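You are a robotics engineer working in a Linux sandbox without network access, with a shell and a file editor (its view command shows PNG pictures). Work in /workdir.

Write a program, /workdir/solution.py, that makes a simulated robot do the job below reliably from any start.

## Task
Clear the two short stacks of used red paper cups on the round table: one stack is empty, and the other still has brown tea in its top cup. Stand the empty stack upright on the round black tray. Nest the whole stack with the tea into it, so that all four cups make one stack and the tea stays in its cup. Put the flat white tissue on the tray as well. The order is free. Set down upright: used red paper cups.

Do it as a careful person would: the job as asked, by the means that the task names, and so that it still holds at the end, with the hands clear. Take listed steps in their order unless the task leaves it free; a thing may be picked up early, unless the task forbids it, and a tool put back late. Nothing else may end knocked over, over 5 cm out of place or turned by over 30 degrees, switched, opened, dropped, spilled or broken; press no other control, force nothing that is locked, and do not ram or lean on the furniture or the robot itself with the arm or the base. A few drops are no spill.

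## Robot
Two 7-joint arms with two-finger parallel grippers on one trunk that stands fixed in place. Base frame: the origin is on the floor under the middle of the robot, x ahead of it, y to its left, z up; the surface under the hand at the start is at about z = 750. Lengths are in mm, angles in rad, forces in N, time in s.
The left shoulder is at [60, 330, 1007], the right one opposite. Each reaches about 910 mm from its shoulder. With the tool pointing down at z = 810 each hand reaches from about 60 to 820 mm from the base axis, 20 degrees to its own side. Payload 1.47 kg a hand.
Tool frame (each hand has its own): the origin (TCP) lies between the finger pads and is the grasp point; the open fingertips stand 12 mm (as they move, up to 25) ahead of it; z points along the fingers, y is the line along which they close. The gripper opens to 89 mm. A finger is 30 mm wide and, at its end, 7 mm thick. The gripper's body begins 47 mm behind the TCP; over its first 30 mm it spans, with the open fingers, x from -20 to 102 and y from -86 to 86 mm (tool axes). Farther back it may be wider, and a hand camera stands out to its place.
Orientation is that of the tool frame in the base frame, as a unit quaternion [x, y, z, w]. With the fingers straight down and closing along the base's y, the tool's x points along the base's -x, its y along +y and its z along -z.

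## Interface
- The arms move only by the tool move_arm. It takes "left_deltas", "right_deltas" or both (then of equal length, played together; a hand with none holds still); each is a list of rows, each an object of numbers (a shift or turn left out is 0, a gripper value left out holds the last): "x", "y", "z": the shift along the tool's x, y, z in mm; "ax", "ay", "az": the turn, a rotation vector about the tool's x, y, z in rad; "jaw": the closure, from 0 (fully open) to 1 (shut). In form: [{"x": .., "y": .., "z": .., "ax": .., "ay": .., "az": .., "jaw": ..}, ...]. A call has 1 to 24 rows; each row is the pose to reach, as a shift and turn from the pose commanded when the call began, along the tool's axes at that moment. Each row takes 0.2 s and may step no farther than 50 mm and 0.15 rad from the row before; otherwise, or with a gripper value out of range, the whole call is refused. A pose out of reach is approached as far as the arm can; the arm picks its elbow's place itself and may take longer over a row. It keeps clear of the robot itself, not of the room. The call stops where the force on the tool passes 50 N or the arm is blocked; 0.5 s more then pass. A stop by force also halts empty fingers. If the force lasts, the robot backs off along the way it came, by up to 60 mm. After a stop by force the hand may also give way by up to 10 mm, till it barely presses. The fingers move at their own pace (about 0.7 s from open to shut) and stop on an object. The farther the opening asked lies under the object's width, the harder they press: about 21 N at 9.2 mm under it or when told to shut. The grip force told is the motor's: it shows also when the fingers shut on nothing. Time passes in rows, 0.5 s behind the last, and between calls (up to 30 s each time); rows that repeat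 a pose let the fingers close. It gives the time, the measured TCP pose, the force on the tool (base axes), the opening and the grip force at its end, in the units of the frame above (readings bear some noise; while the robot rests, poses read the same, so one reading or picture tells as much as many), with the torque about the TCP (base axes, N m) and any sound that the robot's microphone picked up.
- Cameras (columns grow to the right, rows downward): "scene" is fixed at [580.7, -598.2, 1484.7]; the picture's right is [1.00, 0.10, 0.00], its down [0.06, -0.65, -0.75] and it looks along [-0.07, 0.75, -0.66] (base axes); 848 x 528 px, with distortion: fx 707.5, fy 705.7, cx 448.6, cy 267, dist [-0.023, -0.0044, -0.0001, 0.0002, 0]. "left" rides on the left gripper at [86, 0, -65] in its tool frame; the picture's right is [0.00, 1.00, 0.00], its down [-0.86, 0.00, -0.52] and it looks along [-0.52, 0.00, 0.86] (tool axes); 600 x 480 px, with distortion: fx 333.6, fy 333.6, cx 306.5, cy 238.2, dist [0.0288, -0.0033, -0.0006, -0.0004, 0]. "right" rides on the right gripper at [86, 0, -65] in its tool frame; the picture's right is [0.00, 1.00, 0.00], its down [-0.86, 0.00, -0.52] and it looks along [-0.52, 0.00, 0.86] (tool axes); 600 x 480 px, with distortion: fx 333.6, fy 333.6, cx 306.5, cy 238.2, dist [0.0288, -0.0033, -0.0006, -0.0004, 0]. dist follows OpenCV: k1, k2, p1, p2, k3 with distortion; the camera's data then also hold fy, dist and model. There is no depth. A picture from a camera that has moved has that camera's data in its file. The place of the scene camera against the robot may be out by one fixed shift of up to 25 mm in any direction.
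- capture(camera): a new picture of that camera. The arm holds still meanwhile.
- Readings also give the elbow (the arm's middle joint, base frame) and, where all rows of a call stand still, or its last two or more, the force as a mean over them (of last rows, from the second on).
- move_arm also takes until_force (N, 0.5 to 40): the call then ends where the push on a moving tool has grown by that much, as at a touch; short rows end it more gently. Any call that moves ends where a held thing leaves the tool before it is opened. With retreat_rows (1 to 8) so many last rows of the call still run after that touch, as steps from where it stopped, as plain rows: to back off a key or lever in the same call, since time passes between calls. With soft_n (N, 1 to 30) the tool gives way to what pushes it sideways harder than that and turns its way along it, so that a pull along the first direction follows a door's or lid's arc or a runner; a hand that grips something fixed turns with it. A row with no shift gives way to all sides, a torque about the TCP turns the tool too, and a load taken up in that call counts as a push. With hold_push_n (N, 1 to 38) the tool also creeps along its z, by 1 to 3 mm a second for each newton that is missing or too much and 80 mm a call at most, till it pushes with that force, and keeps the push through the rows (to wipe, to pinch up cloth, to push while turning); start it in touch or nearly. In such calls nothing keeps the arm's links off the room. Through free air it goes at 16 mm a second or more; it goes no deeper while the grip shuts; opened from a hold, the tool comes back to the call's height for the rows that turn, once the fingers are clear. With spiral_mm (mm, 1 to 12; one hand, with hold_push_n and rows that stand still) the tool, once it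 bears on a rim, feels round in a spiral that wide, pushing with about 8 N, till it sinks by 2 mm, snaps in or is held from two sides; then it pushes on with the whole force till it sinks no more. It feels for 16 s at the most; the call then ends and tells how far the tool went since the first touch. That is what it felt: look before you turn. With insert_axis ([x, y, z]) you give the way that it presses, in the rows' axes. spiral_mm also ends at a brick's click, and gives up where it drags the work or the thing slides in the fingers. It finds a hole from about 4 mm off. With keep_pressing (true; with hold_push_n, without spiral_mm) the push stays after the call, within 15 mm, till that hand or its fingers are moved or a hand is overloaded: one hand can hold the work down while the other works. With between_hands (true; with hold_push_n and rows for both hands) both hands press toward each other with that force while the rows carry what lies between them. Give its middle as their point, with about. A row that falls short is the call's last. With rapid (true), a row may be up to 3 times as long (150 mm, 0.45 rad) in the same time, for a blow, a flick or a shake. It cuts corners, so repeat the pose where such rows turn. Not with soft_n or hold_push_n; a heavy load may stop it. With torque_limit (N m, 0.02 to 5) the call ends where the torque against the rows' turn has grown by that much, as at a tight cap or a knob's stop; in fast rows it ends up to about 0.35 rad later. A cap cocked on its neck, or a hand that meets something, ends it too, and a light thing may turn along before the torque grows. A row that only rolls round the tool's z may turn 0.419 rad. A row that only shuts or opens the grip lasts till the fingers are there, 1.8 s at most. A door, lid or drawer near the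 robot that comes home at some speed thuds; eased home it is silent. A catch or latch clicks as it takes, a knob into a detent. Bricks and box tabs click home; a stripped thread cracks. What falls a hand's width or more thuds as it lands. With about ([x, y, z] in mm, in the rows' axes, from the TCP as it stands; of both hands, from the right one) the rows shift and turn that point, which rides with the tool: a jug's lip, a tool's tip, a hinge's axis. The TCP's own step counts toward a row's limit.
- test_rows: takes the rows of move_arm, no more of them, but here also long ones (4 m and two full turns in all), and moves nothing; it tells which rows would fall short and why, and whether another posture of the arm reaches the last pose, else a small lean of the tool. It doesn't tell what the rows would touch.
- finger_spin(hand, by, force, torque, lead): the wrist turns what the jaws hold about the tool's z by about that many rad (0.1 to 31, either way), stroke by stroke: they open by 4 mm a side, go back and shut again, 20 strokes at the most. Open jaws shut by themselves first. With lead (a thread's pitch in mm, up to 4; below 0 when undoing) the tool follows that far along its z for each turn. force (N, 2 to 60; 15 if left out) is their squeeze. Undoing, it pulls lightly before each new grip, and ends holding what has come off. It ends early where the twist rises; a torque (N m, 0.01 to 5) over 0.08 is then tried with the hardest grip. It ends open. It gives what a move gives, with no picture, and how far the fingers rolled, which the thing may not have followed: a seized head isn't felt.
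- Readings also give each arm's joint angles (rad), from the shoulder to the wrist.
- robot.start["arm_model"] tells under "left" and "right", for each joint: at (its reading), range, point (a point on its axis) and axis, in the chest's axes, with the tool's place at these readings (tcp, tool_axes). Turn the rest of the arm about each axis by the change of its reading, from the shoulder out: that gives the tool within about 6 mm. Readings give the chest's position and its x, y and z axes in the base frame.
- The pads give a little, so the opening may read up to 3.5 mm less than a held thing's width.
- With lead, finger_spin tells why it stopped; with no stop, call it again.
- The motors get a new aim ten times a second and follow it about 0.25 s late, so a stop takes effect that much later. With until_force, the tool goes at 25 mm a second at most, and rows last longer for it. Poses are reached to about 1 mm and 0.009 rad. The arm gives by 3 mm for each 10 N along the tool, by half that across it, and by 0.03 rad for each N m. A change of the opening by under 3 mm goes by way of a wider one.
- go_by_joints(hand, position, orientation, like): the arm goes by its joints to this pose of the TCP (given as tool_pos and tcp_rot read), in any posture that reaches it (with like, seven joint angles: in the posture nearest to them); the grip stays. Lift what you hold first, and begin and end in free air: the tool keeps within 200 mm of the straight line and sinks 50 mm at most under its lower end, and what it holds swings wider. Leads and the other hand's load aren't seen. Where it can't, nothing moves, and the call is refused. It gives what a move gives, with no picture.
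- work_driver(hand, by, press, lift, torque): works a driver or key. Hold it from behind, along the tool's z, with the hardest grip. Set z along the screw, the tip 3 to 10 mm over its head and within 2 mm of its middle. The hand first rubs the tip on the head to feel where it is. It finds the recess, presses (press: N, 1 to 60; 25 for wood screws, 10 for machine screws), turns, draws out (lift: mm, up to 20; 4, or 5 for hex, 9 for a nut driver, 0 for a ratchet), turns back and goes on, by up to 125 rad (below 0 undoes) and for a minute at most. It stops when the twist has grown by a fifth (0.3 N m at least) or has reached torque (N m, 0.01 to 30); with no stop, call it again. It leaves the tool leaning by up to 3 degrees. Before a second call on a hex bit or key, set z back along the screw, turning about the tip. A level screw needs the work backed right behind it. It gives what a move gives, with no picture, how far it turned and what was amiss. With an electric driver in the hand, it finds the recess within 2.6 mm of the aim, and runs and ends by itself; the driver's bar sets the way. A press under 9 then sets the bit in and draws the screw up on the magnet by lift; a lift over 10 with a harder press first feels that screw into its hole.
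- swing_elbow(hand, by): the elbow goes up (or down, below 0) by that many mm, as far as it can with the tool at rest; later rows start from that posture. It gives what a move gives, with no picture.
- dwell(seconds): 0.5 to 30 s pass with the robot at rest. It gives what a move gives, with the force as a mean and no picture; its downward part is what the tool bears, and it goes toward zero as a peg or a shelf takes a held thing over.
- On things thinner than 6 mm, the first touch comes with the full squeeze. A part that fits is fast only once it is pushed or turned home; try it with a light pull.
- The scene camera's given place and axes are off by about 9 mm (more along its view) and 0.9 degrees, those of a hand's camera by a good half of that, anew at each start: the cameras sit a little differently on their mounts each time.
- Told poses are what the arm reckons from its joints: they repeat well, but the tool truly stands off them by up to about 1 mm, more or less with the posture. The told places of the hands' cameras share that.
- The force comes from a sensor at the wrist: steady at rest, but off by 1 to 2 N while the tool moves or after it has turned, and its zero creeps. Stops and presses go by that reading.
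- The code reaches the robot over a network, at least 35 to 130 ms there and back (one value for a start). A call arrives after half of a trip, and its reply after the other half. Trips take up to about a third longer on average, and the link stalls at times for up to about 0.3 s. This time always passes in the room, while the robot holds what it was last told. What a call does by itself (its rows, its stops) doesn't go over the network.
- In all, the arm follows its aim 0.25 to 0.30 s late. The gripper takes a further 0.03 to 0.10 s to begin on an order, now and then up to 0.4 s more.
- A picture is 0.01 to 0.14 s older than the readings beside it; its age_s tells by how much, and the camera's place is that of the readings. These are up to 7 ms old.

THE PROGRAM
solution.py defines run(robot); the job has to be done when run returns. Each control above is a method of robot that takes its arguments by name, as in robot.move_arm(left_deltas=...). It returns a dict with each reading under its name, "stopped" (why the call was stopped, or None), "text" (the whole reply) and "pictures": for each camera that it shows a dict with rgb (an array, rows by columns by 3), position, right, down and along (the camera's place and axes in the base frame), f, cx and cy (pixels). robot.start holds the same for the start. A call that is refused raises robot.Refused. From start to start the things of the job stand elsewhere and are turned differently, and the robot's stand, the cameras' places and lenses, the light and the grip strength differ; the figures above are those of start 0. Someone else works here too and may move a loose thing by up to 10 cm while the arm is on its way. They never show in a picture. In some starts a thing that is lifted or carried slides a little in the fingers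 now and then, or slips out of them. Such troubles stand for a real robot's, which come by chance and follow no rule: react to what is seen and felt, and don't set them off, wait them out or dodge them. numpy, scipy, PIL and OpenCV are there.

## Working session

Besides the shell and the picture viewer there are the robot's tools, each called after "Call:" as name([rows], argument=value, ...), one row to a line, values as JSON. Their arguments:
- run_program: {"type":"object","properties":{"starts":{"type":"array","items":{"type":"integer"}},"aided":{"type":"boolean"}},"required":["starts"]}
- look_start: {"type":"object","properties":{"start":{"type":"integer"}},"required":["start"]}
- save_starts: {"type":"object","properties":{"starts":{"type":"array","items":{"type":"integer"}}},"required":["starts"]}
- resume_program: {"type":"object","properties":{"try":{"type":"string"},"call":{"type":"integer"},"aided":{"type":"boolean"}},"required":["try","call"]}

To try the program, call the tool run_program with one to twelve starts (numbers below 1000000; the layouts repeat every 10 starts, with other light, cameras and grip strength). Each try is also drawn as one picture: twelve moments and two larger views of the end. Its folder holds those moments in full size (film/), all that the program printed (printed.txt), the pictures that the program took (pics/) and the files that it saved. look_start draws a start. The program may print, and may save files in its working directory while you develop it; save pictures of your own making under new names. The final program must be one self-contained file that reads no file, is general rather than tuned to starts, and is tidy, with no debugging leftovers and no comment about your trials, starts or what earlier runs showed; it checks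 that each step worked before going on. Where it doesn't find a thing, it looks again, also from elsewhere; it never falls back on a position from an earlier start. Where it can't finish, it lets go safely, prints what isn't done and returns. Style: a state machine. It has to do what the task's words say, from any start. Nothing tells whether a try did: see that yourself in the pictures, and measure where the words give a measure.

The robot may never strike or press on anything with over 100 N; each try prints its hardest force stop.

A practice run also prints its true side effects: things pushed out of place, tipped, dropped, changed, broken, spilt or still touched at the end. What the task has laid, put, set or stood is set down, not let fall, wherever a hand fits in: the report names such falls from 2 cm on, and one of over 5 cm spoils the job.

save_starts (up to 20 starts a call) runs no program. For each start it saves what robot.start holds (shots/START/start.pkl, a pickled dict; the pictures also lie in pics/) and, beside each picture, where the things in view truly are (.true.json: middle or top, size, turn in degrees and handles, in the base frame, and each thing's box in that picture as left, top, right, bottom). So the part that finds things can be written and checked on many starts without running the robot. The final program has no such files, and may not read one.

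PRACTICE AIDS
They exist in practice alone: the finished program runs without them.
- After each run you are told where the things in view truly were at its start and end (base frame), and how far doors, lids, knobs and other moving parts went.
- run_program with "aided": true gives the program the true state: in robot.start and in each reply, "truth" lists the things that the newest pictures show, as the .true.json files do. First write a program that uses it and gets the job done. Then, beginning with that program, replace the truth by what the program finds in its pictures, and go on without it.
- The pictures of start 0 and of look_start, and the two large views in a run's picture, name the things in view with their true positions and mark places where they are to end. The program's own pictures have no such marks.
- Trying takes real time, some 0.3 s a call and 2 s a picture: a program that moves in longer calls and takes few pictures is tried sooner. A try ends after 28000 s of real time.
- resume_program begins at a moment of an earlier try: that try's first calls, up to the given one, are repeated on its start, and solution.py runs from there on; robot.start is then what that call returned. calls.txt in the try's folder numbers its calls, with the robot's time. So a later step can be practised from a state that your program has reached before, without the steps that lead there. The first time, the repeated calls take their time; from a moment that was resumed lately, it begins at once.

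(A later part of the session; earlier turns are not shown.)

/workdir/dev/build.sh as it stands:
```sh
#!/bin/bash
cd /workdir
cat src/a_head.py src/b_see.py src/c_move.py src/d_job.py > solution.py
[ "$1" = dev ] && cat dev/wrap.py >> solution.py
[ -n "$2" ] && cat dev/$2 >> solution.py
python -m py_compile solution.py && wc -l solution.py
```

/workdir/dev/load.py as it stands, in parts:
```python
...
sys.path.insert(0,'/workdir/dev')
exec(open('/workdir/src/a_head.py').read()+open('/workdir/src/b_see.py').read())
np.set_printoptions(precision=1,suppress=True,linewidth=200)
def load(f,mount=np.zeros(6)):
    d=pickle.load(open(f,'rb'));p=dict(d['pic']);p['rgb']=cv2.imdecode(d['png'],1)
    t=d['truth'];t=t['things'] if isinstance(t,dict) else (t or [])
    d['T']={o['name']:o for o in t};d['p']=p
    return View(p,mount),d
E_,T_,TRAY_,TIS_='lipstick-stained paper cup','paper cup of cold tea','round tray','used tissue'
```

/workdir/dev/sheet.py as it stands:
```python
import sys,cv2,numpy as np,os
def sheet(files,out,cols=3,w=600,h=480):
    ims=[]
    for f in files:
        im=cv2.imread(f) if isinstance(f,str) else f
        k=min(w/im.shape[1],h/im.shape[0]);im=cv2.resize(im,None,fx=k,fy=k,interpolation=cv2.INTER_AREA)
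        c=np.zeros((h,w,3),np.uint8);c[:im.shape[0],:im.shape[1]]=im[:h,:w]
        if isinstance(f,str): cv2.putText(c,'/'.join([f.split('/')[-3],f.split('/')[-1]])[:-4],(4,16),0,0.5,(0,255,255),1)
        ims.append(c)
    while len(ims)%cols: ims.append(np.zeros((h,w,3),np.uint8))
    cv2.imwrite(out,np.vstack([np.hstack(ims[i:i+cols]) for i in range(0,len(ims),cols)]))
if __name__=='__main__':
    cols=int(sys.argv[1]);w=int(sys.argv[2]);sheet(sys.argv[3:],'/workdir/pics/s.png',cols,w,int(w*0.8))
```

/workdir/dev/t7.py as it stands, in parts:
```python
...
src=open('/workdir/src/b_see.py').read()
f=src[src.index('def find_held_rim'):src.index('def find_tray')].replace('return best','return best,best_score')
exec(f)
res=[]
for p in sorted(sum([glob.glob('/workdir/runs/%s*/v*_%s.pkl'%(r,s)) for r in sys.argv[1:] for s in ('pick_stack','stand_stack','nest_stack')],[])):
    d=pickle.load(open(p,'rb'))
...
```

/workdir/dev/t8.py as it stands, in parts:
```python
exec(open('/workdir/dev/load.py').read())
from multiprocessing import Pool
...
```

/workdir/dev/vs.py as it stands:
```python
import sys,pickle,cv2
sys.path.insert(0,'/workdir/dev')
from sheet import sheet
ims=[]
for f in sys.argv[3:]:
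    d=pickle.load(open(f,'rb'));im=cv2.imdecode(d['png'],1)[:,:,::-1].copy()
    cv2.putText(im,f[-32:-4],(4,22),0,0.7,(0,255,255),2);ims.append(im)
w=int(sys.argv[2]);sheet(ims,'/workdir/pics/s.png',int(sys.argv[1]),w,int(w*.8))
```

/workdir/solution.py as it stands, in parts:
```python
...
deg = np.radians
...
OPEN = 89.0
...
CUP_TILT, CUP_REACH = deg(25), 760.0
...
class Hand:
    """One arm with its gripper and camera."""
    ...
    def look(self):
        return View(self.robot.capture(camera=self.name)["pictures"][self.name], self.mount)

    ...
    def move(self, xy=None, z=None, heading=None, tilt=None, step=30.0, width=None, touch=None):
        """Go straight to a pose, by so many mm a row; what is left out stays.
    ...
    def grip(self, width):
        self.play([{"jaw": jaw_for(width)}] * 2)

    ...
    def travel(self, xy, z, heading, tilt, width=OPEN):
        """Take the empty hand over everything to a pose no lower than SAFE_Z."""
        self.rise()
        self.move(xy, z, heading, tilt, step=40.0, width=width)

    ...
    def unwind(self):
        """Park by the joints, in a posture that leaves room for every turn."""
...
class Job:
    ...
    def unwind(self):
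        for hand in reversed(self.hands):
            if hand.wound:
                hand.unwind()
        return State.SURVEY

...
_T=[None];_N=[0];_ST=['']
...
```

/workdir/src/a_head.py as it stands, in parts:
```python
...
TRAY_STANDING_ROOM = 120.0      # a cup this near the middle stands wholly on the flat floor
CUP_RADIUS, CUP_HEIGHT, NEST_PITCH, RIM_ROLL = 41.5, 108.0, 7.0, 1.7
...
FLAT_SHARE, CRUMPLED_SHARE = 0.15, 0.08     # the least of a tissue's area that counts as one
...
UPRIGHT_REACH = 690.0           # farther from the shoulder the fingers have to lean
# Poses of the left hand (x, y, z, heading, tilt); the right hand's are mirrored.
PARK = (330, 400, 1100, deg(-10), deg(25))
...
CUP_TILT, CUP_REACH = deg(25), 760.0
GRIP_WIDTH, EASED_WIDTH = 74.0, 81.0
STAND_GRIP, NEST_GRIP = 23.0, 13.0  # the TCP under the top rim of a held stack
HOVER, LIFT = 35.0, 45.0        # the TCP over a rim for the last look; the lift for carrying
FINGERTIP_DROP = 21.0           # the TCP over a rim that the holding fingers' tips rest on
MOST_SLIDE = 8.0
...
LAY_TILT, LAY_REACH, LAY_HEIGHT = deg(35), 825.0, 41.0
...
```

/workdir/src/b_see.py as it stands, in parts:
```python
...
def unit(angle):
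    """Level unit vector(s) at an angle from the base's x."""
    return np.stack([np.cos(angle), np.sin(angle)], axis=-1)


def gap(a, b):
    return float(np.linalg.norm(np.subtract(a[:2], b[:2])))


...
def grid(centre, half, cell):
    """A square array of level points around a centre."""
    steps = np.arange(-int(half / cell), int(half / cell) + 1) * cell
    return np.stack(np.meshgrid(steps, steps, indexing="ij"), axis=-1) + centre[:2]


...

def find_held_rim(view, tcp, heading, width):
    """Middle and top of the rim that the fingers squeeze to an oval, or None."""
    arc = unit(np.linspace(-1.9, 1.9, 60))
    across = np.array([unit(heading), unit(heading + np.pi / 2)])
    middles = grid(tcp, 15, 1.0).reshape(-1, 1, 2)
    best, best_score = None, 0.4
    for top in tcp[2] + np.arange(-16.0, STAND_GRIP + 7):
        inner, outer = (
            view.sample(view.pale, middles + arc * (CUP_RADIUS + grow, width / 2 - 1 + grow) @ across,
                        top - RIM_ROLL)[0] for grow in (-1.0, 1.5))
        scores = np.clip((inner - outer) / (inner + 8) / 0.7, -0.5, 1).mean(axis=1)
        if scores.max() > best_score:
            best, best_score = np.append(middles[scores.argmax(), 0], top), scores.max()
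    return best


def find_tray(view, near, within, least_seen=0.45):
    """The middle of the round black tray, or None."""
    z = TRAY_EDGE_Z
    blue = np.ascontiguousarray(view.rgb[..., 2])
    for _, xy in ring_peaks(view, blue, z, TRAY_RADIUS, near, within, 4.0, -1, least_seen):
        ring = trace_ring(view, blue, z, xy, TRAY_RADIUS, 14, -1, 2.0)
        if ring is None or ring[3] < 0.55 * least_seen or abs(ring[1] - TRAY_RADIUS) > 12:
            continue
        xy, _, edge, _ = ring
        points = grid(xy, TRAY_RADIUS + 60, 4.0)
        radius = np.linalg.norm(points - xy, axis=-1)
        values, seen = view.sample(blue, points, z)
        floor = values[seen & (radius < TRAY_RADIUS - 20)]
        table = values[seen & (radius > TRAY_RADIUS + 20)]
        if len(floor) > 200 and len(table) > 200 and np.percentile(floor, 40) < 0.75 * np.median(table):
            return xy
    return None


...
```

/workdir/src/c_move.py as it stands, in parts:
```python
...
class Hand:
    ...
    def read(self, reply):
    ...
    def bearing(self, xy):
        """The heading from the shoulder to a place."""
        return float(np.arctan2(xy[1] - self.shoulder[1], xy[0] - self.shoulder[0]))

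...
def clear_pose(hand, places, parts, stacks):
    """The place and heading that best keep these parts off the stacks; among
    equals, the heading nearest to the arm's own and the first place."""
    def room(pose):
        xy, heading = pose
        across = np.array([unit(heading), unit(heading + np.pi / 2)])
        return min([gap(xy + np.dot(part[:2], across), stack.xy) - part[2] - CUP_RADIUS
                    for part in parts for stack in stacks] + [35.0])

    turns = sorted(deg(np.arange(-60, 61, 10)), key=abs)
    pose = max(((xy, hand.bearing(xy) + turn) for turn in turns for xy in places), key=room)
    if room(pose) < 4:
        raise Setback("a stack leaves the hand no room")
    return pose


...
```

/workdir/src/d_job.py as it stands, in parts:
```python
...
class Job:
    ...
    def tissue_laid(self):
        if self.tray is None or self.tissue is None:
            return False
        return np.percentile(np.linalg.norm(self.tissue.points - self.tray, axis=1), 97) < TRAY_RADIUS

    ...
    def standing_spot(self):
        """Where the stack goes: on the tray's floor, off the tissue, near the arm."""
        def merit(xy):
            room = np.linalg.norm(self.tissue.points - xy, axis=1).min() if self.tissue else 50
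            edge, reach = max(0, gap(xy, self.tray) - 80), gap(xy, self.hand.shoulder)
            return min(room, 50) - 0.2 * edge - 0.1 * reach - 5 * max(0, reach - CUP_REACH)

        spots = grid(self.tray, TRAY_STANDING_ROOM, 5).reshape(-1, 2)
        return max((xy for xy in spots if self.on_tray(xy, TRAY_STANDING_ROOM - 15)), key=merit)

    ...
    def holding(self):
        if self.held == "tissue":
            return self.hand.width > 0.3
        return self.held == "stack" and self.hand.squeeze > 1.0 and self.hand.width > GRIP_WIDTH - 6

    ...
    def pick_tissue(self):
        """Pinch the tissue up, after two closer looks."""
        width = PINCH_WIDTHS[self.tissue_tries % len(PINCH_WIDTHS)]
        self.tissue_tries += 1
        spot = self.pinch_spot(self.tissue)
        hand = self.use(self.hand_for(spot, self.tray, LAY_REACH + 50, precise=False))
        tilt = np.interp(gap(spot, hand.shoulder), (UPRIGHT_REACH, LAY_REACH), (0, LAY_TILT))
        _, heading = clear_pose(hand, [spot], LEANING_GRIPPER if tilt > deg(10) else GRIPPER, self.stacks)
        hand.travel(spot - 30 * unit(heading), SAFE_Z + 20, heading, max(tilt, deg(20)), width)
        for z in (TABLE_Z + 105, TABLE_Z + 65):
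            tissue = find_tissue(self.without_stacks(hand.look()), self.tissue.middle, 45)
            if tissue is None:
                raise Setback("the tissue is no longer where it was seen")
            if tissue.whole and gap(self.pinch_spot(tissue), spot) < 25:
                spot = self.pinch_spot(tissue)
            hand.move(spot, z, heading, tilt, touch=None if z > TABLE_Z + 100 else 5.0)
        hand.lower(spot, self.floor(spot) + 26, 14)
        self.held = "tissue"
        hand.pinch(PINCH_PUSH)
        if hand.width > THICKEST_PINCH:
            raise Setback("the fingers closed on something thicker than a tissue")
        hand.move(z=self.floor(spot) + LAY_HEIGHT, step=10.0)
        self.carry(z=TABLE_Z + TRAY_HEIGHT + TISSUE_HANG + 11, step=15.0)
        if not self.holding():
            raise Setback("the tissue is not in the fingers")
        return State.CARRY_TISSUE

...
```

```bash
cd /workdir && ls runs/023_start200/*.pkl | xargs -n1 basename | tr '\n' ' '; python dev/vs.py 3 480 runs/023_start200/v*_stand_stack.pkl runs/023_start200/v*_nest_stack.pkl runs/023_start200/v*_check_pile.pkl runs/022_start200/v*_stand_stack.pkl runs/022_start200/v*_nest_stack.pkl runs/022_start200/v*_check_pile.pkl
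```

```text
v01_survey.pkl v02_survey.pkl v03_calibrate.pkl v04_calibrate.pkl v05_calibrate.pkl v06_calibrate.pkl v07_pick_stack.pkl v08_pick_stack.pkl v09_pick_stack.pkl v10_stand_stack.pkl v11_survey.pkl v12_survey.pkl v13_survey.pkl v14_survey.pkl v15_pick_stack.pkl v16_pick_stack.pkl v17_pick_stack.pkl v18_nest_stack.pkl v19_survey.pkl v20_survey.pkl v21_survey.pkl v22_survey.pkl v23_pick_tissue.pkl v24_pick_tissue.pkl v25_carry_tissue.pkl v26_lay_tissue.pkl v27_survey.pkl v28_survey.pkl v29_check_pile.pkl 
```

View /workdir/pics/s.png

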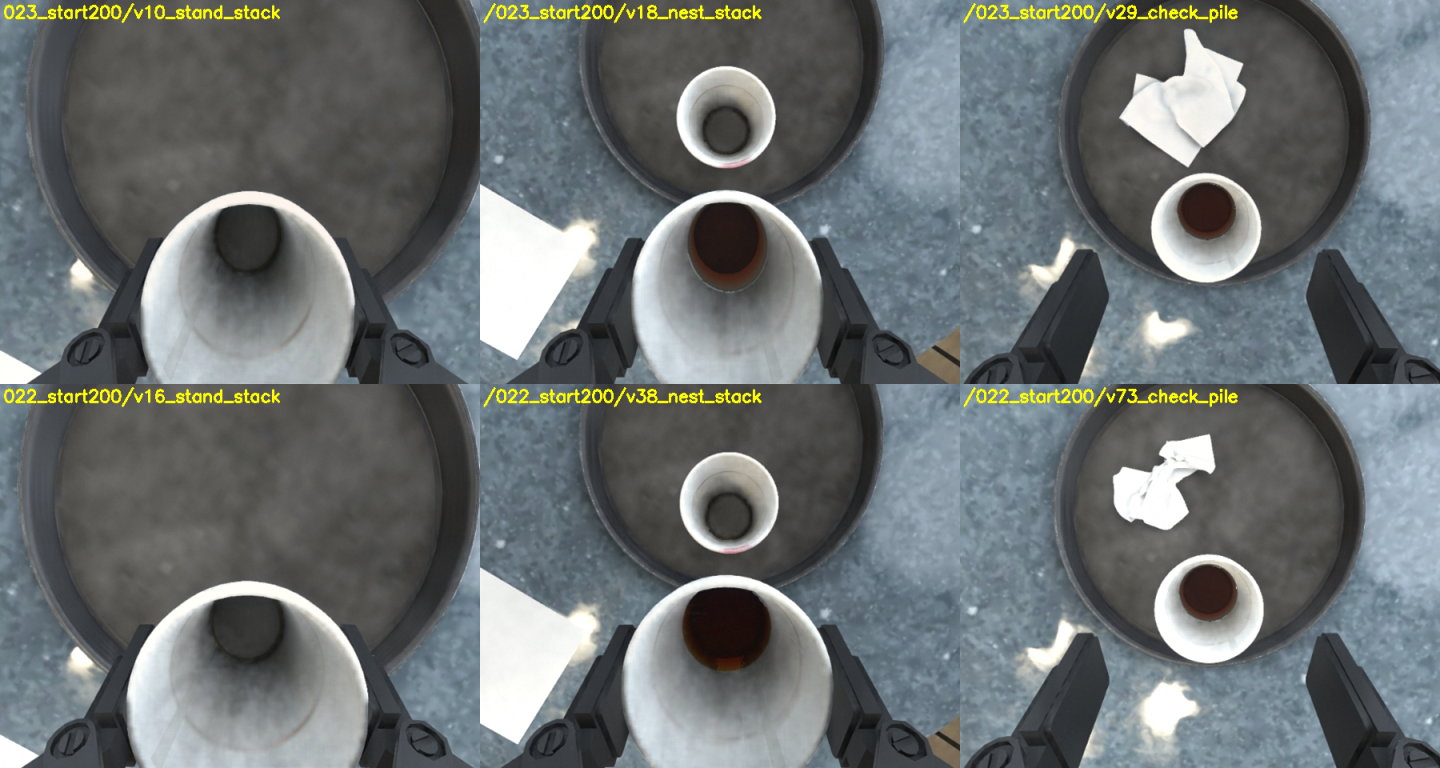

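```bash
cd /workdir && cat > dev/x4.py <<'E'
def run(robot):
    h=Hand(robot,'right');h.unwind()
    def where():
        t=robot.capture(camera='right')['truth'];t=t['things'] if isinstance(t,dict) else t
        return [np.array(o['centre']) for o in t if o['name']=='lipstick-stained paper cup'][0]
    def now():
        t=_T[0];t=t['things'] if isinstance(t,dict) else t
        return [np.array(o['centre']) for o in t if o['name']=='lipstick-stained paper cup'][0]
    h.travel((440,-40),1000,deg(80),CUP_TILT);where()
    out=[]
    for w in _WIDTHS:
        try:
            h.move(z=905);c=now()
            h.move(c[:2],900,deg(80),CUP_TILT);h.move(c[:2],852,step=10.0)
            h.grip(w);h.move(c[:2],897,step=11.0);s1=now()[2]+54-h.pos[2];f=h.squeeze
            h.move(c[:2]+(0,-50),897,step=15.0);h.move(c[:2],897,step=15.0);s2=now()[2]+54-h.pos[2]
            h.move(c[:2],865-s2+1,step=8.0)
            out.append('%d:%d/%d(%.0fN)'%(w,s1,s2,f))
        except Setback as e:
            out.append('%d:%s'%(w,'SLIP' if 'left the' in str(e) else str(e)[:30]))
        h.grip(81);h.grip(OPEN)
    print(' '.join(out))
E
dev/build.sh dev x4.py; echo "_WIDTHS=[66]*6+[74]*6+[66,74]*2" >> solution.py
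```

```text
1030 solution.py
```

Call:
run_program(starts=[7,200,206,20,205], aided=true)

```text
start 7: the program ran to its end; ended at 217 s after 157 calls; force stops 0; side effects: none; picture: runs/024_start7/film.png
truly, at the start (base frame, mm): used paper cup middle [420.0, -46.0, 804.0], turned 15.0 degrees; round tray middle [714.0, 111.0, 762.0], turned -70.0 degrees; used paper cup middle [413.0, 52.0, 804.0], turned 120.0 degrees; cup a top [420.0, -46.0, 764.0], turned -90.0 degrees; used tissue middle [365.0, 246.0, 750.0], its own corners [[270.0, 341.0, 750.0], [270.0, 151.0, 750.0], [460.0, 151.0, 750.0], [460.0, 341.0, 750.0]], 100% lying open; lipstick-stained paper cup middle [420.0, -46.0, 811.0], turned -90.0 degrees; paper cup of cold tea middle [413.0, 52.0, 811.0], turned -90.0 degrees
truly, at the end (base frame, mm): used paper cup middle [410.0, -50.0, 804.0], turned 13.0 degrees; round tray middle [714.0, 111.0, 762.0], turned -70.0 degrees; used paper cup middle [413.0, 52.0, 804.0], turned 120.0 degrees; cup a top [410.0, -50.0, 764.0], turned -92.0 degrees; used tissue middle [365.0, 246.0, 750.0], its own corners [[270.0, 341.0, 750.0], [270.0, 151.0, 750.0], [460.0, 151.0, 750.0], [460.0, 341.0, 750.0]], 100% lying open; lipstick-stained paper cup middle [410.0, -50.0, 811.0], turned -92.0 degrees; paper cup of cold tea middle [413.0, 52.0, 811.0], turned -90.0 degrees
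66:9/10(10N) 66:10/10(12N) 66:10/10(12N) 66:9/9(10N) 66:11/11(10N) 66:9/9(10N) 74:SLIP 74:12/12(3N) 74:12/13(4N) 74:12/12(3N) 74:SLIP 74:13/13(4N) 66:10/10(10N) 74:12/12(4N) 66:10/11(10N) 74:12/12(3N)

start 200: the program ran to its end; ended at 206 s after 152 calls; force stops 0; side effects: none; picture: runs/024_start200/film.png
truly, at the start (base frame, mm): used paper cup middle [420.0, -46.0, 804.0], turned 15.0 degrees; round tray middle [753.0, 113.0, 762.0], turned -6.0 degrees; used paper cup middle [413.0, 52.0, 804.0], turned 120.0 degrees; cup a top [420.0, -46.0, 764.0], turned -90.0 degrees; used tissue middle [365.0, 246.0, 750.0], its own corners [[270.0, 341.0, 750.0], [270.0, 151.0, 750.0], [460.0, 151.0, 750.0], [460.0, 341.0, 750.0]], 100% lying open; lipstick-stained paper cup middle [420.0, -46.0, 811.0], turned -90.0 degrees; paper cup of cold tea middle [413.0, 52.0, 811.0], turned -90.0 degrees
truly, at the end (base frame, mm): used paper cup middle [412.0, -69.0, 804.0], turned 12.0 degrees; round tray middle [753.0, 113.0, 762.0], turned -6.0 degrees; used paper cup middle [413.0, 52.0, 804.0], turned 120.0 degrees; cup a top [412.0, -69.0, 764.0], turned -92.0 degrees; used tissue middle [365.0, 246.0, 750.0], its own corners [[270.0, 341.0, 750.0], [270.0, 151.0, 750.0], [460.0, 151.0, 750.0], [460.0, 341.0, 750.0]], 100% lying open; lipstick-stained paper cup middle [412.0, -69.0, 811.0], turned -92.0 degrees; paper cup of cold tea middle [413.0, 52.0, 811.0], turned -90.0 degrees
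66:10/10(8N) 66:11/11(9N) 66:10/10(9N) 66:11/11(9N) 66:11/11(9N) 66:10/10(9N) 74:SLIP 74:12/13(3N) 74:11/12(3N) 74:SLIP 74:SLIP 74:SLIP 66:10/10(9N) 74:11/12(3N) 66:11/11(9N) 74:12/11(3N)

start 206: the program ran to its end; ended at 199 s after 143 calls; force stops 0; side effects: none; picture: runs/024_start206/film.png
truly, at the start (base frame, mm): used paper cup middle [420.0, -46.0, 804.0], turned 15.0 degrees; round tray middle [718.0, 67.0, 762.0], turned -102.0 degrees; used paper cup middle [413.0, 52.0, 804.0], turned 120.0 degrees; cup a top [420.0, -46.0, 764.0], turned -90.0 degrees; used tissue middle [365.0, 246.0, 750.0], its own corners [[270.0, 341.0, 750.0], [270.0, 151.0, 750.0], [460.0, 151.0, 750.0], [460.0, 341.0, 750.0]], 100% lying open; lipstick-stained paper cup middle [420.0, -46.0, 811.0], turned -90.0 degrees; paper cup of cold tea middle [413.0, 52.0, 811.0], turned -90.0 degrees
truly, at the end (base frame, mm): used paper cup middle [414.0, -41.0, 804.0], turned 13.0 degrees; round tray middle [718.0, 67.0, 762.0], turned -102.0 degrees; used paper cup middle [413.0, 52.0, 804.0], turned 120.0 degrees; cup a top [414.0, -41.0, 764.0], turned -92.0 degrees; used tissue middle [365.0, 246.0, 750.0], its own corners [[270.0, 341.0, 750.0], [270.0, 151.0, 750.0], [460.0, 151.0, 750.0], [460.0, 341.0, 750.0]], 100% lying open; lipstick-stained paper cup middle [414.0, -41.0, 811.0], turned -92.0 degrees; paper cup of cold tea middle [413.0, 52.0, 811.0], turned -90.0 degrees
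66:10/9(10N) 66:10/10(10N) 66:10/10(10N) 66:9/10(9N) 66:11/11(9N) 66:11/11(9N) 74:SLIP 74:SLIP 74:SLIP 74:13/12(3N) 74:SLIP 74:11/12(4N) 66:11/11(9N) 74:SLIP 66:11/11(10N) 74:SLIP

start 20: the program ran to its end; ended at 225 s after 157 calls; force stops 0; side effects: none; picture: runs/024_start20/film.png
truly, at the start (base frame, mm): used paper cup middle [420.0, -46.0, 804.0], turned 15.0 degrees; round tray middle [753.0, 113.0, 762.0], turned -6.0 degrees; used paper cup middle [413.0, 52.0, 804.0], turned 120.0 degrees; cup a top [420.0, -46.0, 764.0], turned -90.0 degrees; used tissue middle [365.0, 246.0, 750.0], its own corners [[270.0, 341.0, 750.0], [270.0, 151.0, 750.0], [460.0, 151.0, 750.0], [460.0, 341.0, 750.0]], 100% lying open; lipstick-stained paper cup middle [420.0, -46.0, 811.0], turned -90.0 degrees; paper cup of cold tea middle [413.0, 52.0, 811.0], turned -90.0 degrees
truly, at the end (base frame, mm): used paper cup middle [409.0, -47.0, 804.0], turned 12.0 degrees; round tray middle [753.0, 113.0, 762.0], turned -6.0 degrees; used paper cup middle [413.0, 52.0, 804.0], turned 120.0 degrees; cup a top [409.0, -47.0, 764.0], turned -92.0 degrees; used tissue middle [365.0, 246.0, 750.0], its own corners [[270.0, 341.0, 750.0], [270.0, 151.0, 750.0], [460.0, 151.0, 750.0], [460.0, 341.0, 750.0]], 100% lying open; lipstick-stained paper cup middle [409.0, -47.0, 811.0], turned -92.0 degrees; paper cup of cold tea middle [413.0, 52.0, 811.0], turned -90.0 degrees
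66:10/10(10N) 66:11/10(9N) 66:11/11(9N) 66:10/11(9N) 66:10/10(11N) 66:10/10(9N) 74:SLIP 74:12/12(4N) 74:11/12(3N) 74:12/12(3N) 74:11/12(2N) 74:12/12(4N) 66:10/11(9N) 74:SLIP 66:11/11(9N) 74:12/11(3N)

start 205: the program ran to its end; ended at 222 s after 157 calls; force stops 0; side effects: none; picture: runs/024_start205/film.png
truly, at the start (base frame, mm): used paper cup middle [470.0, -46.0, 804.0], turned 15.0 degrees; round tray middle [777.0, -38.0, 762.0], turned -4.0 degrees; used paper cup middle [463.0, 52.0, 804.0], turned 120.0 degrees; cup a top [470.0, -46.0, 764.0], turned -90.0 degrees; used tissue middle [415.0, 246.0, 750.0], its own corners [[320.0, 341.0, 750.0], [320.0, 151.0, 750.0], [510.0, 151.0, 750.0], [510.0, 341.0, 750.0]], 100% lying open; lipstick-stained paper cup middle [470.0, -46.0, 811.0], turned -90.0 degrees; paper cup of cold tea middle [463.0, 52.0, 811.0], turned -90.0 degrees
truly, at the end (base frame, mm): used paper cup middle [449.0, -37.0, 804.0], turned 12.0 degrees; round tray middle [777.0, -38.0, 762.0], turned -4.0 degrees; used paper cup middle [463.0, 52.0, 804.0], turned 120.0 degrees; cup a top [449.0, -37.0, 764.0], turned -92.0 degrees; used tissue middle [415.0, 246.0, 750.0], its own corners [[320.0, 341.0, 750.0], [320.0, 151.0, 750.0], [510.0, 151.0, 750.0], [510.0, 341.0, 750.0]], 100% lying open; lipstick-stained paper cup middle [449.0, -37.0, 811.0], turned -92.0 degrees; paper cup of cold tea middle [463.0, 52.0, 811.0], turned -90.0 degrees
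66:9/9(9N) 66:9/8(9N) 66:9/9(9N) 66:10/10(10N) 66:10/10(9N) 66:9/8(10N) 74:SLIP 74:10/10(4N) 74:SLIP 74:11/11(7N) 74:11/11(3N) 74:13/13(4N) 66:10/5(10N) 74:11/11(4N) 66:11/11(10N) 74:SLIP
```

```bash
cd /workdir && python - <<'E'
def sub(path,a,b,n=1):
    s=open(path).read(); assert s.count(a)==n,(path,a,s.count(a)); open(path,'w').write(s.replace(a,b))
H,S,M,J=('src/a_head.py','src/b_see.py','src/c_move.py','src/d_job.py')
sub(H,'GRIP_WIDTH, EASED_WIDTH = 74.0, 81.0','GRIP_WIDTH, EASED_WIDTH = 66.0, 81.0')
sub(H,'FINGERTIP_DROP = 21.0','FINGERTIP_DROP = 23.0')
sub(H,'STAND_GRIP, NEST_GRIP = 23.0, 13.0  # the TCP under the top rim of a held stack','STAND_GRIP, NEST_GRIP = 23.0, 13.0  # the TCP under the top rim when a stack is gripped')
sub(M,'''    turns = sorted(deg(np.arange(-60, 61, 10)), key=abs)
    pose = max(((xy, hand.bearing(xy) + turn) for turn in turns for xy in places), key=room)
''','''    turns = sorted(deg(np.arange(-60, 61, 10)), key=abs)
    pose = max(((xy, hand.bearing(xy) + turn) for turn in turns for xy in places
                if turn == 0 or gap(xy, hand.shoulder) + WRIST_LEAN * (1 - np.cos(turn)) < LAY_REACH),
               key=room)
''')
sub(H,'''# Poses of the left hand''','''WRIST_LEAN = 110.0              # the reach that leaning gains, and that turning aside loses again
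# Poses of the left hand''')
sub(J,'''            room = np.linalg.norm(self.tissue.points - xy, axis=1).min() if self.tissue else 50
''','''            room = np.linalg.norm(taken - xy, axis=1).min()
''')
sub(J,'''        spots = grid(self.tray, TRAY_STANDING_ROOM, 5).reshape(-1, 2)
''','''        taken = self.tissue.points if self.tissue_laid() else grid(self.tray, 50, 10).reshape(-1, 2)
        spots = grid(self.tray, TRAY_STANDING_ROOM, 5).reshape(-1, 2)
''')
sub(J,'self.tissue.middle, 45)','self.tissue.middle, 45, CRUMPLED_SHARE / 2)')
E
dev/build.sh; cat > dev/t9.py <<'E'
exec(open('/workdir/dev/load.py').read())
src=open('/workdir/src/b_see.py').read()
f=src[src.index('def find_held_rim'):src.index('def find_tray')].replace('return best','return best,best_score').replace('(CUP_RADIUS + grow, width / 2 - 1 + grow)','(A + grow, width / 2 - B + grow)').replace('grid(tcp, 15, 1.0)','grid(tcp, 6, 1.0)')
exec(f)
for runs in (['023'],['021']):
  D=[]
  for p in sorted(sum([glob.glob('/workdir/runs/%s*/v*_%s.pkl'%(r,s)) for r in runs for s in ('pick_stack','stand_stack','nest_stack')],[])):
    d=pickle.load(open(p,'rb'))
    if d['width']>85: continue
    v,d=load(p,d['mount'])
    c=[np.array(d['T'][n]['centre']) for n in (E_,T_) if n in d['T'] and gap(d['T'][n]['centre'],d['pose'][0])<25]
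    D.append((v,d,max(c,key=lambda c:c[2])+(0,0,54)))
  print(runs,len(D),'width',np.mean([d['width'] for _,d,_ in D]))
  for A in (41.5,43,44.5,46):
    for B in (1,0):
      R=[]
      for v,d,t in D:
        b,s=find_held_rim(v,d['pose'][0],d['heading'],d['width']);e=b-t;h=d['heading']
        R.append((e[:2]@unit(h),e[:2]@unit(h+np.pi/2),e[2],s))
      R=np.array(R);print(A,B,'err ahead/aside/z',R[:,:3].mean(0),'sd',R[:,:3].std(0),'score %.2f min %.2f'%(R[:,3].mean(),R[:,3].min()))
E
python dev/t9.py; dev/build.sh dev x4.py; sed -i "s/^_WIDTHS.*//" solution.py; echo "_WIDTHS=[62,62,58,58,54]" >> solution.py
```

```text
965 solution.py
['023'] 16 width 69.05624999999999
41.5 1 err ahead/aside/z [ 0.5 -0.1  0.2] sd [0.7 1.1 1. ] score 0.93 min 0.88
41.5 0 err ahead/aside/z [ 0.2 -0.1 -1.8] sd [0.8 1.  1. ] score 0.93 min 0.88
43 1 err ahead/aside/z [-0.5  0.1  0.2] sd [0.8 0.8 0.8] score 0.92 min 0.86
43 0 err ahead/aside/z [-1.2 -0.  -2.3] sd [0.7 1.1 1. ] score 0.93 min 0.88
44.5 1 err ahead/aside/z [-1.7  0.2  0.2] sd [0.7 0.9 0.9] score 0.90 min 0.81
44.5 0 err ahead/aside/z [-2.1  0.  -2.2] sd [0.7 0.9 1. ] score 0.92 min 0.87
46 1 err ahead/aside/z [-3.   0.1  0.7] sd [0.7 0.9 0.8] score 0.84 min 0.76
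46 0 err ahead/aside/z [-3.5  0.2 -2. ] sd [0.8 0.8 0.9] score 0.89 min 0.82
['021'] 20 width 75.03
41.5 1 err ahead/aside/z [-0.3 -0.4  0.1] sd [1.  0.7 0.7] score 0.89 min 0.81
41.5 0 err ahead/aside/z [-0.6 -0.4 -2. ] sd [0.7 0.6 0.6] score 0.89 min 0.81
43 1 err ahead/aside/z [-1.3 -0.4 -0.1] sd [0.9 0.7 0.6] score 0.88 min 0.79
43 0 err ahead/aside/z [-1.8 -0.2 -2. ] sd [0.9 0.7 0.5] score 0.89 min 0.80
44.5 1 err ahead/aside/z [-2.6 -0.5  0.6] sd [0.8 0.6 0.5] score 0.85 min 0.77
44.5 0 err ahead/aside/z [-3.  -0.4 -1.9] sd [0.9 0.8 0.8] score 0.87 min 0.77
46 1 err ahead/aside/z [-4.  -0.4  0.8] sd [0.8 0.8 0.8] score 0.81 min 0.72
46 0 err ahead/aside/z [-4.2 -0.3 -1.6] sd [0.8 0.6 0.6] score 0.85 min 0.76
1034 solution.py
```

Call:
run_program(starts=[200,3], aided=true)

```text
start 200: the program ran to its end; ended at 74 s after 53 calls; force stops 0; side effects: cup r broken; cup a broken; picture: runs/025_start200/film.png
truly, at the start (base frame, mm): used paper cup middle [420.0, -46.0, 804.0], turned 15.0 degrees; round tray middle [753.0, 113.0, 762.0], turned -6.0 degrees; used paper cup middle [413.0, 52.0, 804.0], turned 120.0 degrees; cup a top [420.0, -46.0, 764.0], turned -90.0 degrees; used tissue middle [365.0, 246.0, 750.0], its own corners [[270.0, 341.0, 750.0], [270.0, 151.0, 750.0], [460.0, 151.0, 750.0], [460.0, 341.0, 750.0]], 100% lying open; lipstick-stained paper cup middle [420.0, -46.0, 811.0], turned -90.0 degrees; paper cup of cold tea middle [413.0, 52.0, 811.0], turned -90.0 degrees
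truly, at the end (base frame, mm): used paper cup middle [413.0, -43.0, 804.0], turned 14.0 degrees; round tray middle [753.0, 113.0, 762.0], turned -6.0 degrees; used paper cup middle [413.0, 52.0, 804.0], turned 120.0 degrees; cup a top [414.0, -43.0, 764.0], turned -92.0 degrees; used tissue middle [365.0, 246.0, 750.0], its own corners [[270.0, 341.0, 750.0], [270.0, 151.0, 750.0], [460.0, 151.0, 750.0], [460.0, 341.0, 750.0]], 100% lying open; lipstick-stained paper cup middle [414.0, -43.0, 811.0], turned -92.0 degrees; paper cup of cold tea middle [413.0, 52.0, 811.0], turned -90.0 degrees
62:10/9(10N) 62:11/10(14N) 58:9/10(12N) 58:11/11(13N) 54:9/10(13N)

start 3: the program ran to its end; ended at 76 s after 53 calls; force stops 0; side effects: cup r broken; cup a broken; picture: runs/025_start3/film.png
truly, at the start (base frame, mm): used paper cup middle [420.0, -46.0, 804.0], turned 15.0 degrees; round tray middle [712.0, -4.0, 762.0], turned -113.0 degrees; used paper cup middle [413.0, 52.0, 804.0], turned 120.0 degrees; used tissue middle [365.0, 246.0, 750.0], its own corners [[270.0, 341.0, 750.0], [270.0, 151.0, 750.0], [460.0, 151.0, 750.0], [460.0, 341.0, 750.0]], 100% lying open; lipstick-stained paper cup middle [420.0, -46.0, 811.0], turned -90.0 degrees; paper cup of cold tea middle [413.0, 52.0, 811.0], turned -90.0 degrees
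truly, at the end (base frame, mm): used paper cup middle [415.0, -41.0, 804.0], turned 13.0 degrees; round tray middle [712.0, -4.0, 762.0], turned -113.0 degrees; used paper cup middle [413.0, 52.0, 804.0], turned 120.0 degrees; cup a top [415.0, -41.0, 764.0], turned -92.0 degrees; used tissue middle [365.0, 246.0, 750.0], its own corners [[270.0, 341.0, 750.0], [270.0, 151.0, 750.0], [460.0, 151.0, 750.0], [460.0, 341.0, 750.0]], 100% lying open; lipstick-stained paper cup middle [415.0, -41.0, 811.0], turned -92.0 degrees; paper cup of cold tea middle [413.0, 52.0, 811.0], turned -90.0 degrees
62:10/9(11N) 62:10/10(12N) 58:8/9(12N) 58:9/7(13N) 54:10/11(17N)
```

```bash
cd /workdir && cat > dev/x5.py <<'E'
def run(robot):
    key=int(round(abs(robot.start['pictures']['scene']['position'][0])*10))
    h=Hand(robot,'right');h.unwind()
    def now(name):
        t=_T[0];t=t['things'] if isinstance(t,dict) else t
        return [np.array(o['centre']) for o in t if o['name']==name][0]
    h.travel((440,-40),1000,deg(80),CUP_TILT);robot.capture(camera='right')
    out=[]
    for kind,w in _PLAN[key]:
        name,depth,side=('lipstick-stained paper cup',23,-40) if kind=='e' else ('paper cup of cold tea',13,40)
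        try:
            h.move(z=910);c=now(name)
            h.move(c[:2],905,deg(80),CUP_TILT);h.move(c[:2],865-depth,step=10.0)
            h.grip(w);f0=h.squeeze;h.move(c[:2],910-depth,step=11.0);s1=now(name)[2]+54-h.pos[2];f=h.squeeze;ww=h.width
            h.move(c[:2]+(0,side),910-depth,step=15.0);h.move(c[:2],910-depth,step=15.0);s2=now(name)[2]+54-h.pos[2]
            h.move(c[:2],865-s2+1,step=8.0)
            out.append('%s%d:%d/%d(%.0f,%.0f>%.0fN)'%(kind,w,s1,s2,ww,f0,f))
        except Setback as e:
            out.append('%s%d:%s'%(kind,w,'SLIP' if 'left the' in str(e) else str(e)[:30]))
        h.grip(81);h.grip(OPEN)
    h.move(z=940);h.look()
    print(' '.join(out))
E
cat > dev/plan.py <<'E'
import pickle,sys
plan=eval(sys.argv[1]);out={}
for s,p in plan.items():
    d=pickle.load(open('/workdir/shots/%d/start.pkl'%s,'rb'));k=int(round(abs(d['pictures']['scene']['position'][0])*10));assert k not in out
    out[k]=p
print('_PLAN=',out)
E
dev/build.sh dev x5.py; python dev/plan.py "{**{s:[('e',w),('t',w)]*2 for s,w in ((3,64),(201,62),(202,60),(203,58))},**{s:[('e',w),('t',w)]*6 for s,w in ((200,70),(206,70),(205,72),(7,68))}}" >> solution.py; tail -1 solution.py | cut -c1-200
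```

```text
1034 solution.py
_PLAN= {8983: [('e', 64), ('t', 64), ('e', 64), ('t', 64)], 12027: [('e', 62), ('t', 62), ('e', 62), ('t', 62)], 6592: [('e', 60), ('t', 60), ('e', 60), ('t', 60)], 6958: [('e', 58), ('t', 58), ('e', 
```

Call:
run_program(starts=[3,201,202,203,200,206,205,7], aided=true)

```text
start 3: the program ran to its end; ended at 67 s after 45 calls; force stops 0; side effects: none; picture: runs/026_start3/film.png
truly, at the start (base frame, mm): used paper cup middle [420.0, -46.0, 804.0], turned 15.0 degrees; round tray middle [712.0, -4.0, 762.0], turned -113.0 degrees; used paper cup middle [413.0, 52.0, 804.0], turned 120.0 degrees; used tissue middle [365.0, 246.0, 750.0], its own corners [[270.0, 341.0, 750.0], [270.0, 151.0, 750.0], [460.0, 151.0, 750.0], [460.0, 341.0, 750.0]], 100% lying open; lipstick-stained paper cup middle [420.0, -46.0, 811.0], turned -90.0 degrees; paper cup of cold tea middle [413.0, 52.0, 811.0], turned -90.0 degrees
truly, at the end (base frame, mm): used paper cup middle [419.0, -46.0, 804.0], turned 14.0 degrees; round tray middle [712.0, -4.0, 762.0], turned -113.0 degrees; used paper cup middle [414.0, 53.0, 804.0], turned 120.0 degrees; used tissue middle [365.0, 246.0, 750.0], its own corners [[270.0, 341.0, 750.0], [270.0, 151.0, 750.0], [460.0, 151.0, 750.0], [460.0, 341.0, 750.0]], 100% lying open; paper cup of cold tea middle [414.0, 54.0, 811.0], turned -91.0 degrees; lipstick-stained paper cup middle [419.0, -46.0, 811.0], turned -91.0 degrees
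e64:20/20(68,12>10N) t64:10/10(69,17>12N) e64:20/19(68,18>11N) t64:10/10(69,18>12N)

start 201: the program ran to its end; ended at 65 s after 45 calls; force stops 0; side effects: none; picture: runs/026_start201/film.png
truly, at the start (base frame, mm): used paper cup middle [470.0, -46.0, 804.0], turned 15.0 degrees; round tray middle [776.0, -9.0, 762.0], turned 14.0 degrees; used paper cup middle [463.0, 52.0, 804.0], turned 120.0 degrees; cup a top [470.0, -46.0, 764.0], turned -90.0 degrees; used tissue middle [415.0, 246.0, 750.0], its own corners [[320.0, 341.0, 750.0], [320.0, 151.0, 750.0], [510.0, 151.0, 750.0], [510.0, 341.0, 750.0]], 100% lying open; lipstick-stained paper cup middle [470.0, -46.0, 811.0], turned -90.0 degrees; paper cup of cold tea middle [463.0, 52.0, 811.0], turned -90.0 degrees
truly, at the end (base frame, mm): used paper cup middle [466.0, -46.0, 804.0], turned 15.0 degrees; round tray middle [776.0, -9.0, 762.0], turned 14.0 degrees; used paper cup middle [464.0, 54.0, 804.0], turned 119.0 degrees; cup a top [466.0, -46.0, 764.0], turned -90.0 degrees; used tissue middle [415.0, 246.0, 750.0], its own corners [[320.0, 341.0, 750.0], [320.0, 151.0, 750.0], [510.0, 151.0, 750.0], [510.0, 341.0, 750.0]], 100% lying open; paper cup of cold tea middle [464.0, 54.0, 811.0], turned -91.0 degrees; lipstick-stained paper cup middle [466.0, -45.0, 811.0], turned -90.0 degrees
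e62:19/19(68,15>15N) t62:8/9(68,22>14N) e62:20/19(66,19>13N) t62:8/9(68,21>14N)

start 202: the program ran to its end; ended at 65 s after 45 calls; force stops 0; side effects: none; picture: runs/026_start202/film.png
truly, at the start (base frame, mm): used paper cup middle [420.0, -46.0, 804.0], turned 15.0 degrees; round tray middle [735.0, 112.0, 762.0], turned -167.0 degrees; used paper cup middle [413.0, 52.0, 804.0], turned 120.0 degrees; cup a top [420.0, -46.0, 764.0], turned -90.0 degrees; used tissue middle [365.0, 246.0, 750.0], its own corners [[270.0, 341.0, 750.0], [270.0, 151.0, 750.0], [460.0, 151.0, 750.0], [460.0, 341.0, 750.0]], 100% lying open; lipstick-stained paper cup middle [420.0, -46.0, 811.0], turned -90.0 degrees; paper cup of cold tea middle [413.0, 52.0, 811.0], turned -90.0 degrees
truly, at the end (base frame, mm): used paper cup middle [417.0, -46.0, 804.0], turned 15.0 degrees; round tray middle [735.0, 112.0, 762.0], turned -167.0 degrees; used paper cup middle [416.0, 55.0, 804.0], turned 119.0 degrees; used tissue middle [365.0, 246.0, 750.0], its own corners [[270.0, 341.0, 750.0], [270.0, 151.0, 750.0], [460.0, 151.0, 750.0], [460.0, 341.0, 750.0]], 100% lying open; paper cup of cold tea middle [417.0, 55.0, 811.0], turned -91.0 degrees; lipstick-stained paper cup middle [417.0, -46.0, 811.0], turned -91.0 degrees
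e60:19/19(64,22>13N) t60:8/8(65,23>17N) e60:20/21(65,19>15N) t60:9/9(65,20>13N)

start 203: the program ran to its end; ended at 66 s after 45 calls; force stops 0; side effects: none; picture: runs/026_start203/film.png
truly, at the start (base frame, mm): used paper cup middle [420.0, -46.0, 804.0], turned 15.0 degrees; round tray middle [712.0, -4.0, 762.0], turned -113.0 degrees; used paper cup middle [413.0, 52.0, 804.0], turned 120.0 degrees; used tissue middle [365.0, 246.0, 750.0], its own corners [[270.0, 341.0, 750.0], [270.0, 151.0, 750.0], [460.0, 151.0, 750.0], [460.0, 341.0, 750.0]], 100% lying open; lipstick-stained paper cup middle [420.0, -46.0, 811.0], turned -90.0 degrees; paper cup of cold tea middle [413.0, 52.0, 811.0], turned -90.0 degrees
truly, at the end (base frame, mm): used paper cup middle [420.0, -45.0, 804.0], turned 16.0 degrees; round tray middle [712.0, -4.0, 762.0], turned -113.0 degrees; used paper cup middle [416.0, 53.0, 804.0], turned 119.0 degrees; used tissue middle [365.0, 246.0, 750.0], its own corners [[270.0, 341.0, 750.0], [270.0, 151.0, 750.0], [460.0, 151.0, 750.0], [460.0, 341.0, 750.0]], 100% lying open; paper cup of cold tea middle [416.0, 53.0, 811.0], turned -91.0 degrees; lipstick-stained paper cup middle [418.0, -45.0, 811.0], turned -90.0 degrees
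e58:19/19(63,26>13N) t58:8/9(65,27>15N) e58:20/20(64,21>15N) t58:9/9(65,25>16N)

start 200: the program ran to its end; ended at 178 s after 125 calls; force stops 0; side effects: none; picture: runs/026_start200/film.png
truly, at the start (base frame, mm): used paper cup middle [420.0, -46.0, 804.0], turned 15.0 degrees; round tray middle [753.0, 113.0, 762.0], turned -6.0 degrees; used paper cup middle [413.0, 52.0, 804.0], turned 120.0 degrees; cup a top [420.0, -46.0, 764.0], turned -90.0 degrees; used tissue middle [365.0, 246.0, 750.0], its own corners [[270.0, 341.0, 750.0], [270.0, 151.0, 750.0], [460.0, 151.0, 750.0], [460.0, 341.0, 750.0]], 100% lying open; lipstick-stained paper cup middle [420.0, -46.0, 811.0], turned -90.0 degrees; paper cup of cold tea middle [413.0, 52.0, 811.0], turned -90.0 degrees
truly, at the end (base frame, mm): used paper cup middle [416.0, -45.0, 804.0], turned 13.0 degrees; round tray middle [753.0, 113.0, 762.0], turned -6.0 degrees; used paper cup middle [419.0, 52.0, 804.0], turned 118.0 degrees; cup a top [417.0, -44.0, 764.0], turned -92.0 degrees; used tissue middle [365.0, 246.0, 750.0], its own corners [[270.0, 341.0, 750.0], [270.0, 151.0, 750.0], [460.0, 151.0, 750.0], [460.0, 341.0, 750.0]], 100% lying open; paper cup of cold tea middle [419.0, 52.0, 811.0], turned -92.0 degrees; lipstick-stained paper cup middle [417.0, -44.0, 811.0], turned -92.0 degrees
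e70:20/22(72,7>6N) t70:11/11(72,10>8N) e70:22/21(72,7>6N) t70:11/10(72,10>8N) e70:21/22(72,7>6N) t70:11/11(72,8>7N) e70:20/20(72,8>6N) t70:12/11(72,10>7N) e70:20/21(72,7>6N) t70:11/11(72,9>7N) e70:22/22(72,6>6N) t70:11/11(72,10>7N)

start 206: the program ran to its end; ended at 188 s after 125 calls; force stops 0; side effects: none; picture: runs/026_start206/film.png
truly, at the start (base frame, mm): used paper cup middle [420.0, -46.0, 804.0], turned 15.0 degrees; round tray middle [718.0, 67.0, 762.0], turned -102.0 degrees; used paper cup middle [413.0, 52.0, 804.0], turned 120.0 degrees; cup a top [420.0, -46.0, 764.0], turned -90.0 degrees; used tissue middle [365.0, 246.0, 750.0], its own corners [[270.0, 341.0, 750.0], [270.0, 151.0, 750.0], [460.0, 151.0, 750.0], [460.0, 341.0, 750.0]], 100% lying open; lipstick-stained paper cup middle [420.0, -46.0, 811.0], turned -90.0 degrees; paper cup of cold tea middle [413.0, 52.0, 811.0], turned -90.0 degrees
truly, at the end (base frame, mm): used paper cup middle [413.0, -47.0, 804.0], turned 13.0 degrees; round tray middle [718.0, 67.0, 762.0], turned -102.0 degrees; used paper cup middle [416.0, 54.0, 804.0], turned 118.0 degrees; cup a top [413.0, -46.0, 764.0], turned -92.0 degrees; used tissue middle [365.0, 246.0, 750.0], its own corners [[270.0, 341.0, 750.0], [270.0, 151.0, 750.0], [460.0, 151.0, 750.0], [460.0, 341.0, 750.0]], 100% lying open; paper cup of cold tea middle [416.0, 54.0, 811.0], turned -92.0 degrees; lipstick-stained paper cup middle [413.0, -46.0, 811.0], turned -92.0 degrees
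e70:21/21(72,7>6N) t70:10/11(72,8>8N) e70:21/22(72,6>6N) t70:10/9(72,8>8N) e70:22/22(72,8>8N) t70:10/11(72,10>7N) e70:21/21(72,8>5N) t70:11/11(72,10>8N) e70:22/21(71,8>6N) t70:10/10(72,9>7N) e70:21/21(72,8>6N) t70:11/10(72,10>7N)

start 205: the program ran to its end; ended at 189 s after 125 calls; force stops 0; side effects: none; picture: runs/026_start205/film.png
truly, at the start (base frame, mm): used paper cup middle [470.0, -46.0, 804.0], turned 15.0 degrees; round tray middle [777.0, -38.0, 762.0], turned -4.0 degrees; used paper cup middle [463.0, 52.0, 804.0], turned 120.0 degrees; cup a top [470.0, -46.0, 764.0], turned -90.0 degrees; used tissue middle [415.0, 246.0, 750.0], its own corners [[320.0, 341.0, 750.0], [320.0, 151.0, 750.0], [510.0, 151.0, 750.0], [510.0, 341.0, 750.0]], 100% lying open; lipstick-stained paper cup middle [470.0, -46.0, 811.0], turned -90.0 degrees; paper cup of cold tea middle [463.0, 52.0, 811.0], turned -90.0 degrees
truly, at the end (base frame, mm): used paper cup middle [461.0, -44.0, 804.0], turned 13.0 degrees; round tray middle [777.0, -38.0, 762.0], turned -4.0 degrees; used paper cup middle [455.0, 54.0, 804.0], turned 118.0 degrees; cup a top [461.0, -44.0, 764.0], turned -91.0 degrees; used tissue middle [415.0, 246.0, 750.0], its own corners [[320.0, 341.0, 750.0], [320.0, 151.0, 750.0], [510.0, 151.0, 750.0], [510.0, 341.0, 750.0]], 100% lying open; paper cup of cold tea middle [456.0, 54.0, 811.0], turned -92.0 degrees; lipstick-stained paper cup middle [461.0, -44.0, 811.0], turned -91.0 degrees
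e72:20/20(73,6>5N) t72:10/10(74,8>6N) e72:21/21(73,7>5N) t72:10/10(74,8>5N) e72:20/20(74,8>4N) t72:9/10(73,8>6N) e72:21/21(74,7>4N) t72:11/11(73,8>5N) e72:21/20(73,7>5N) t72:10/11(73,7>6N) e72:21/21(73,7>4N) t72:11/10(74,8>5N)

start 7: the program ran to its end; ended at 177 s after 125 calls; force stops 0; side effects: none; picture: runs/026_start7/film.png
truly, at the start (base frame, mm): used paper cup middle [420.0, -46.0, 804.0], turned 15.0 degrees; round tray middle [714.0, 111.0, 762.0], turned -70.0 degrees; used paper cup middle [413.0, 52.0, 804.0], turned 120.0 degrees; cup a top [420.0, -46.0, 764.0], turned -90.0 degrees; used tissue middle [365.0, 246.0, 750.0], its own corners [[270.0, 341.0, 750.0], [270.0, 151.0, 750.0], [460.0, 151.0, 750.0], [460.0, 341.0, 750.0]], 100% lying open; lipstick-stained paper cup middle [420.0, -46.0, 811.0], turned -90.0 degrees; paper cup of cold tea middle [413.0, 52.0, 811.0], turned -90.0 degrees
truly, at the end (base frame, mm): used paper cup middle [415.0, -44.0, 804.0], turned 14.0 degrees; round tray middle [714.0, 111.0, 762.0], turned -70.0 degrees; used paper cup middle [415.0, 54.0, 804.0], turned 118.0 degrees; cup a top [415.0, -43.0, 764.0], turned -91.0 degrees; used tissue middle [365.0, 246.0, 750.0], its own corners [[270.0, 341.0, 750.0], [270.0, 151.0, 750.0], [460.0, 151.0, 750.0], [460.0, 341.0, 750.0]], 100% lying open; paper cup of cold tea middle [415.0, 55.0, 811.0], turned -92.0 degrees; lipstick-stained paper cup middle [415.0, -43.0, 811.0], turned -91.0 degrees
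e68:20/20(70,13>7N) t68:10/10(70,12>10N) e68:21/21(70,11>7N) t68:10/10(70,12>10N) e68:20/20(69,13>7N) t68:10/10(70,15>9N) e68:19/19(70,13>7N) t68:10/10(70,12>10N) e68:21/21(70,9>6N) t68:10/10(70,12>9N) e68:20/19(70,12>6N) t68:10/10(71,16>9N)
```

```bash
cd /workdir && python - <<'E'
def sub(path,a,b,n=1):
    s=open(path).read(); assert s.count(a)==n,(path,a,s.count(a)); open(path,'w').write(s.replace(a,b))
H,S,M,J=('src/a_head.py','src/b_see.py','src/c_move.py','src/d_job.py')
sub(J,'self.hand.squeeze > 1.0 and','self.hand.squeeze > 2.0 and')
sub(H,'GRIP_WIDTH, EASED_WIDTH = 66.0, 81.0','GRIP_WIDTH, EASED_WIDTH = 66.0, 81.0    # a firm hold that the rims spring back from; a loose one')
E
dev/build.sh dev x3.py; echo "_MODE='late'" >> solution.py
```

```text
1041 solution.py
```

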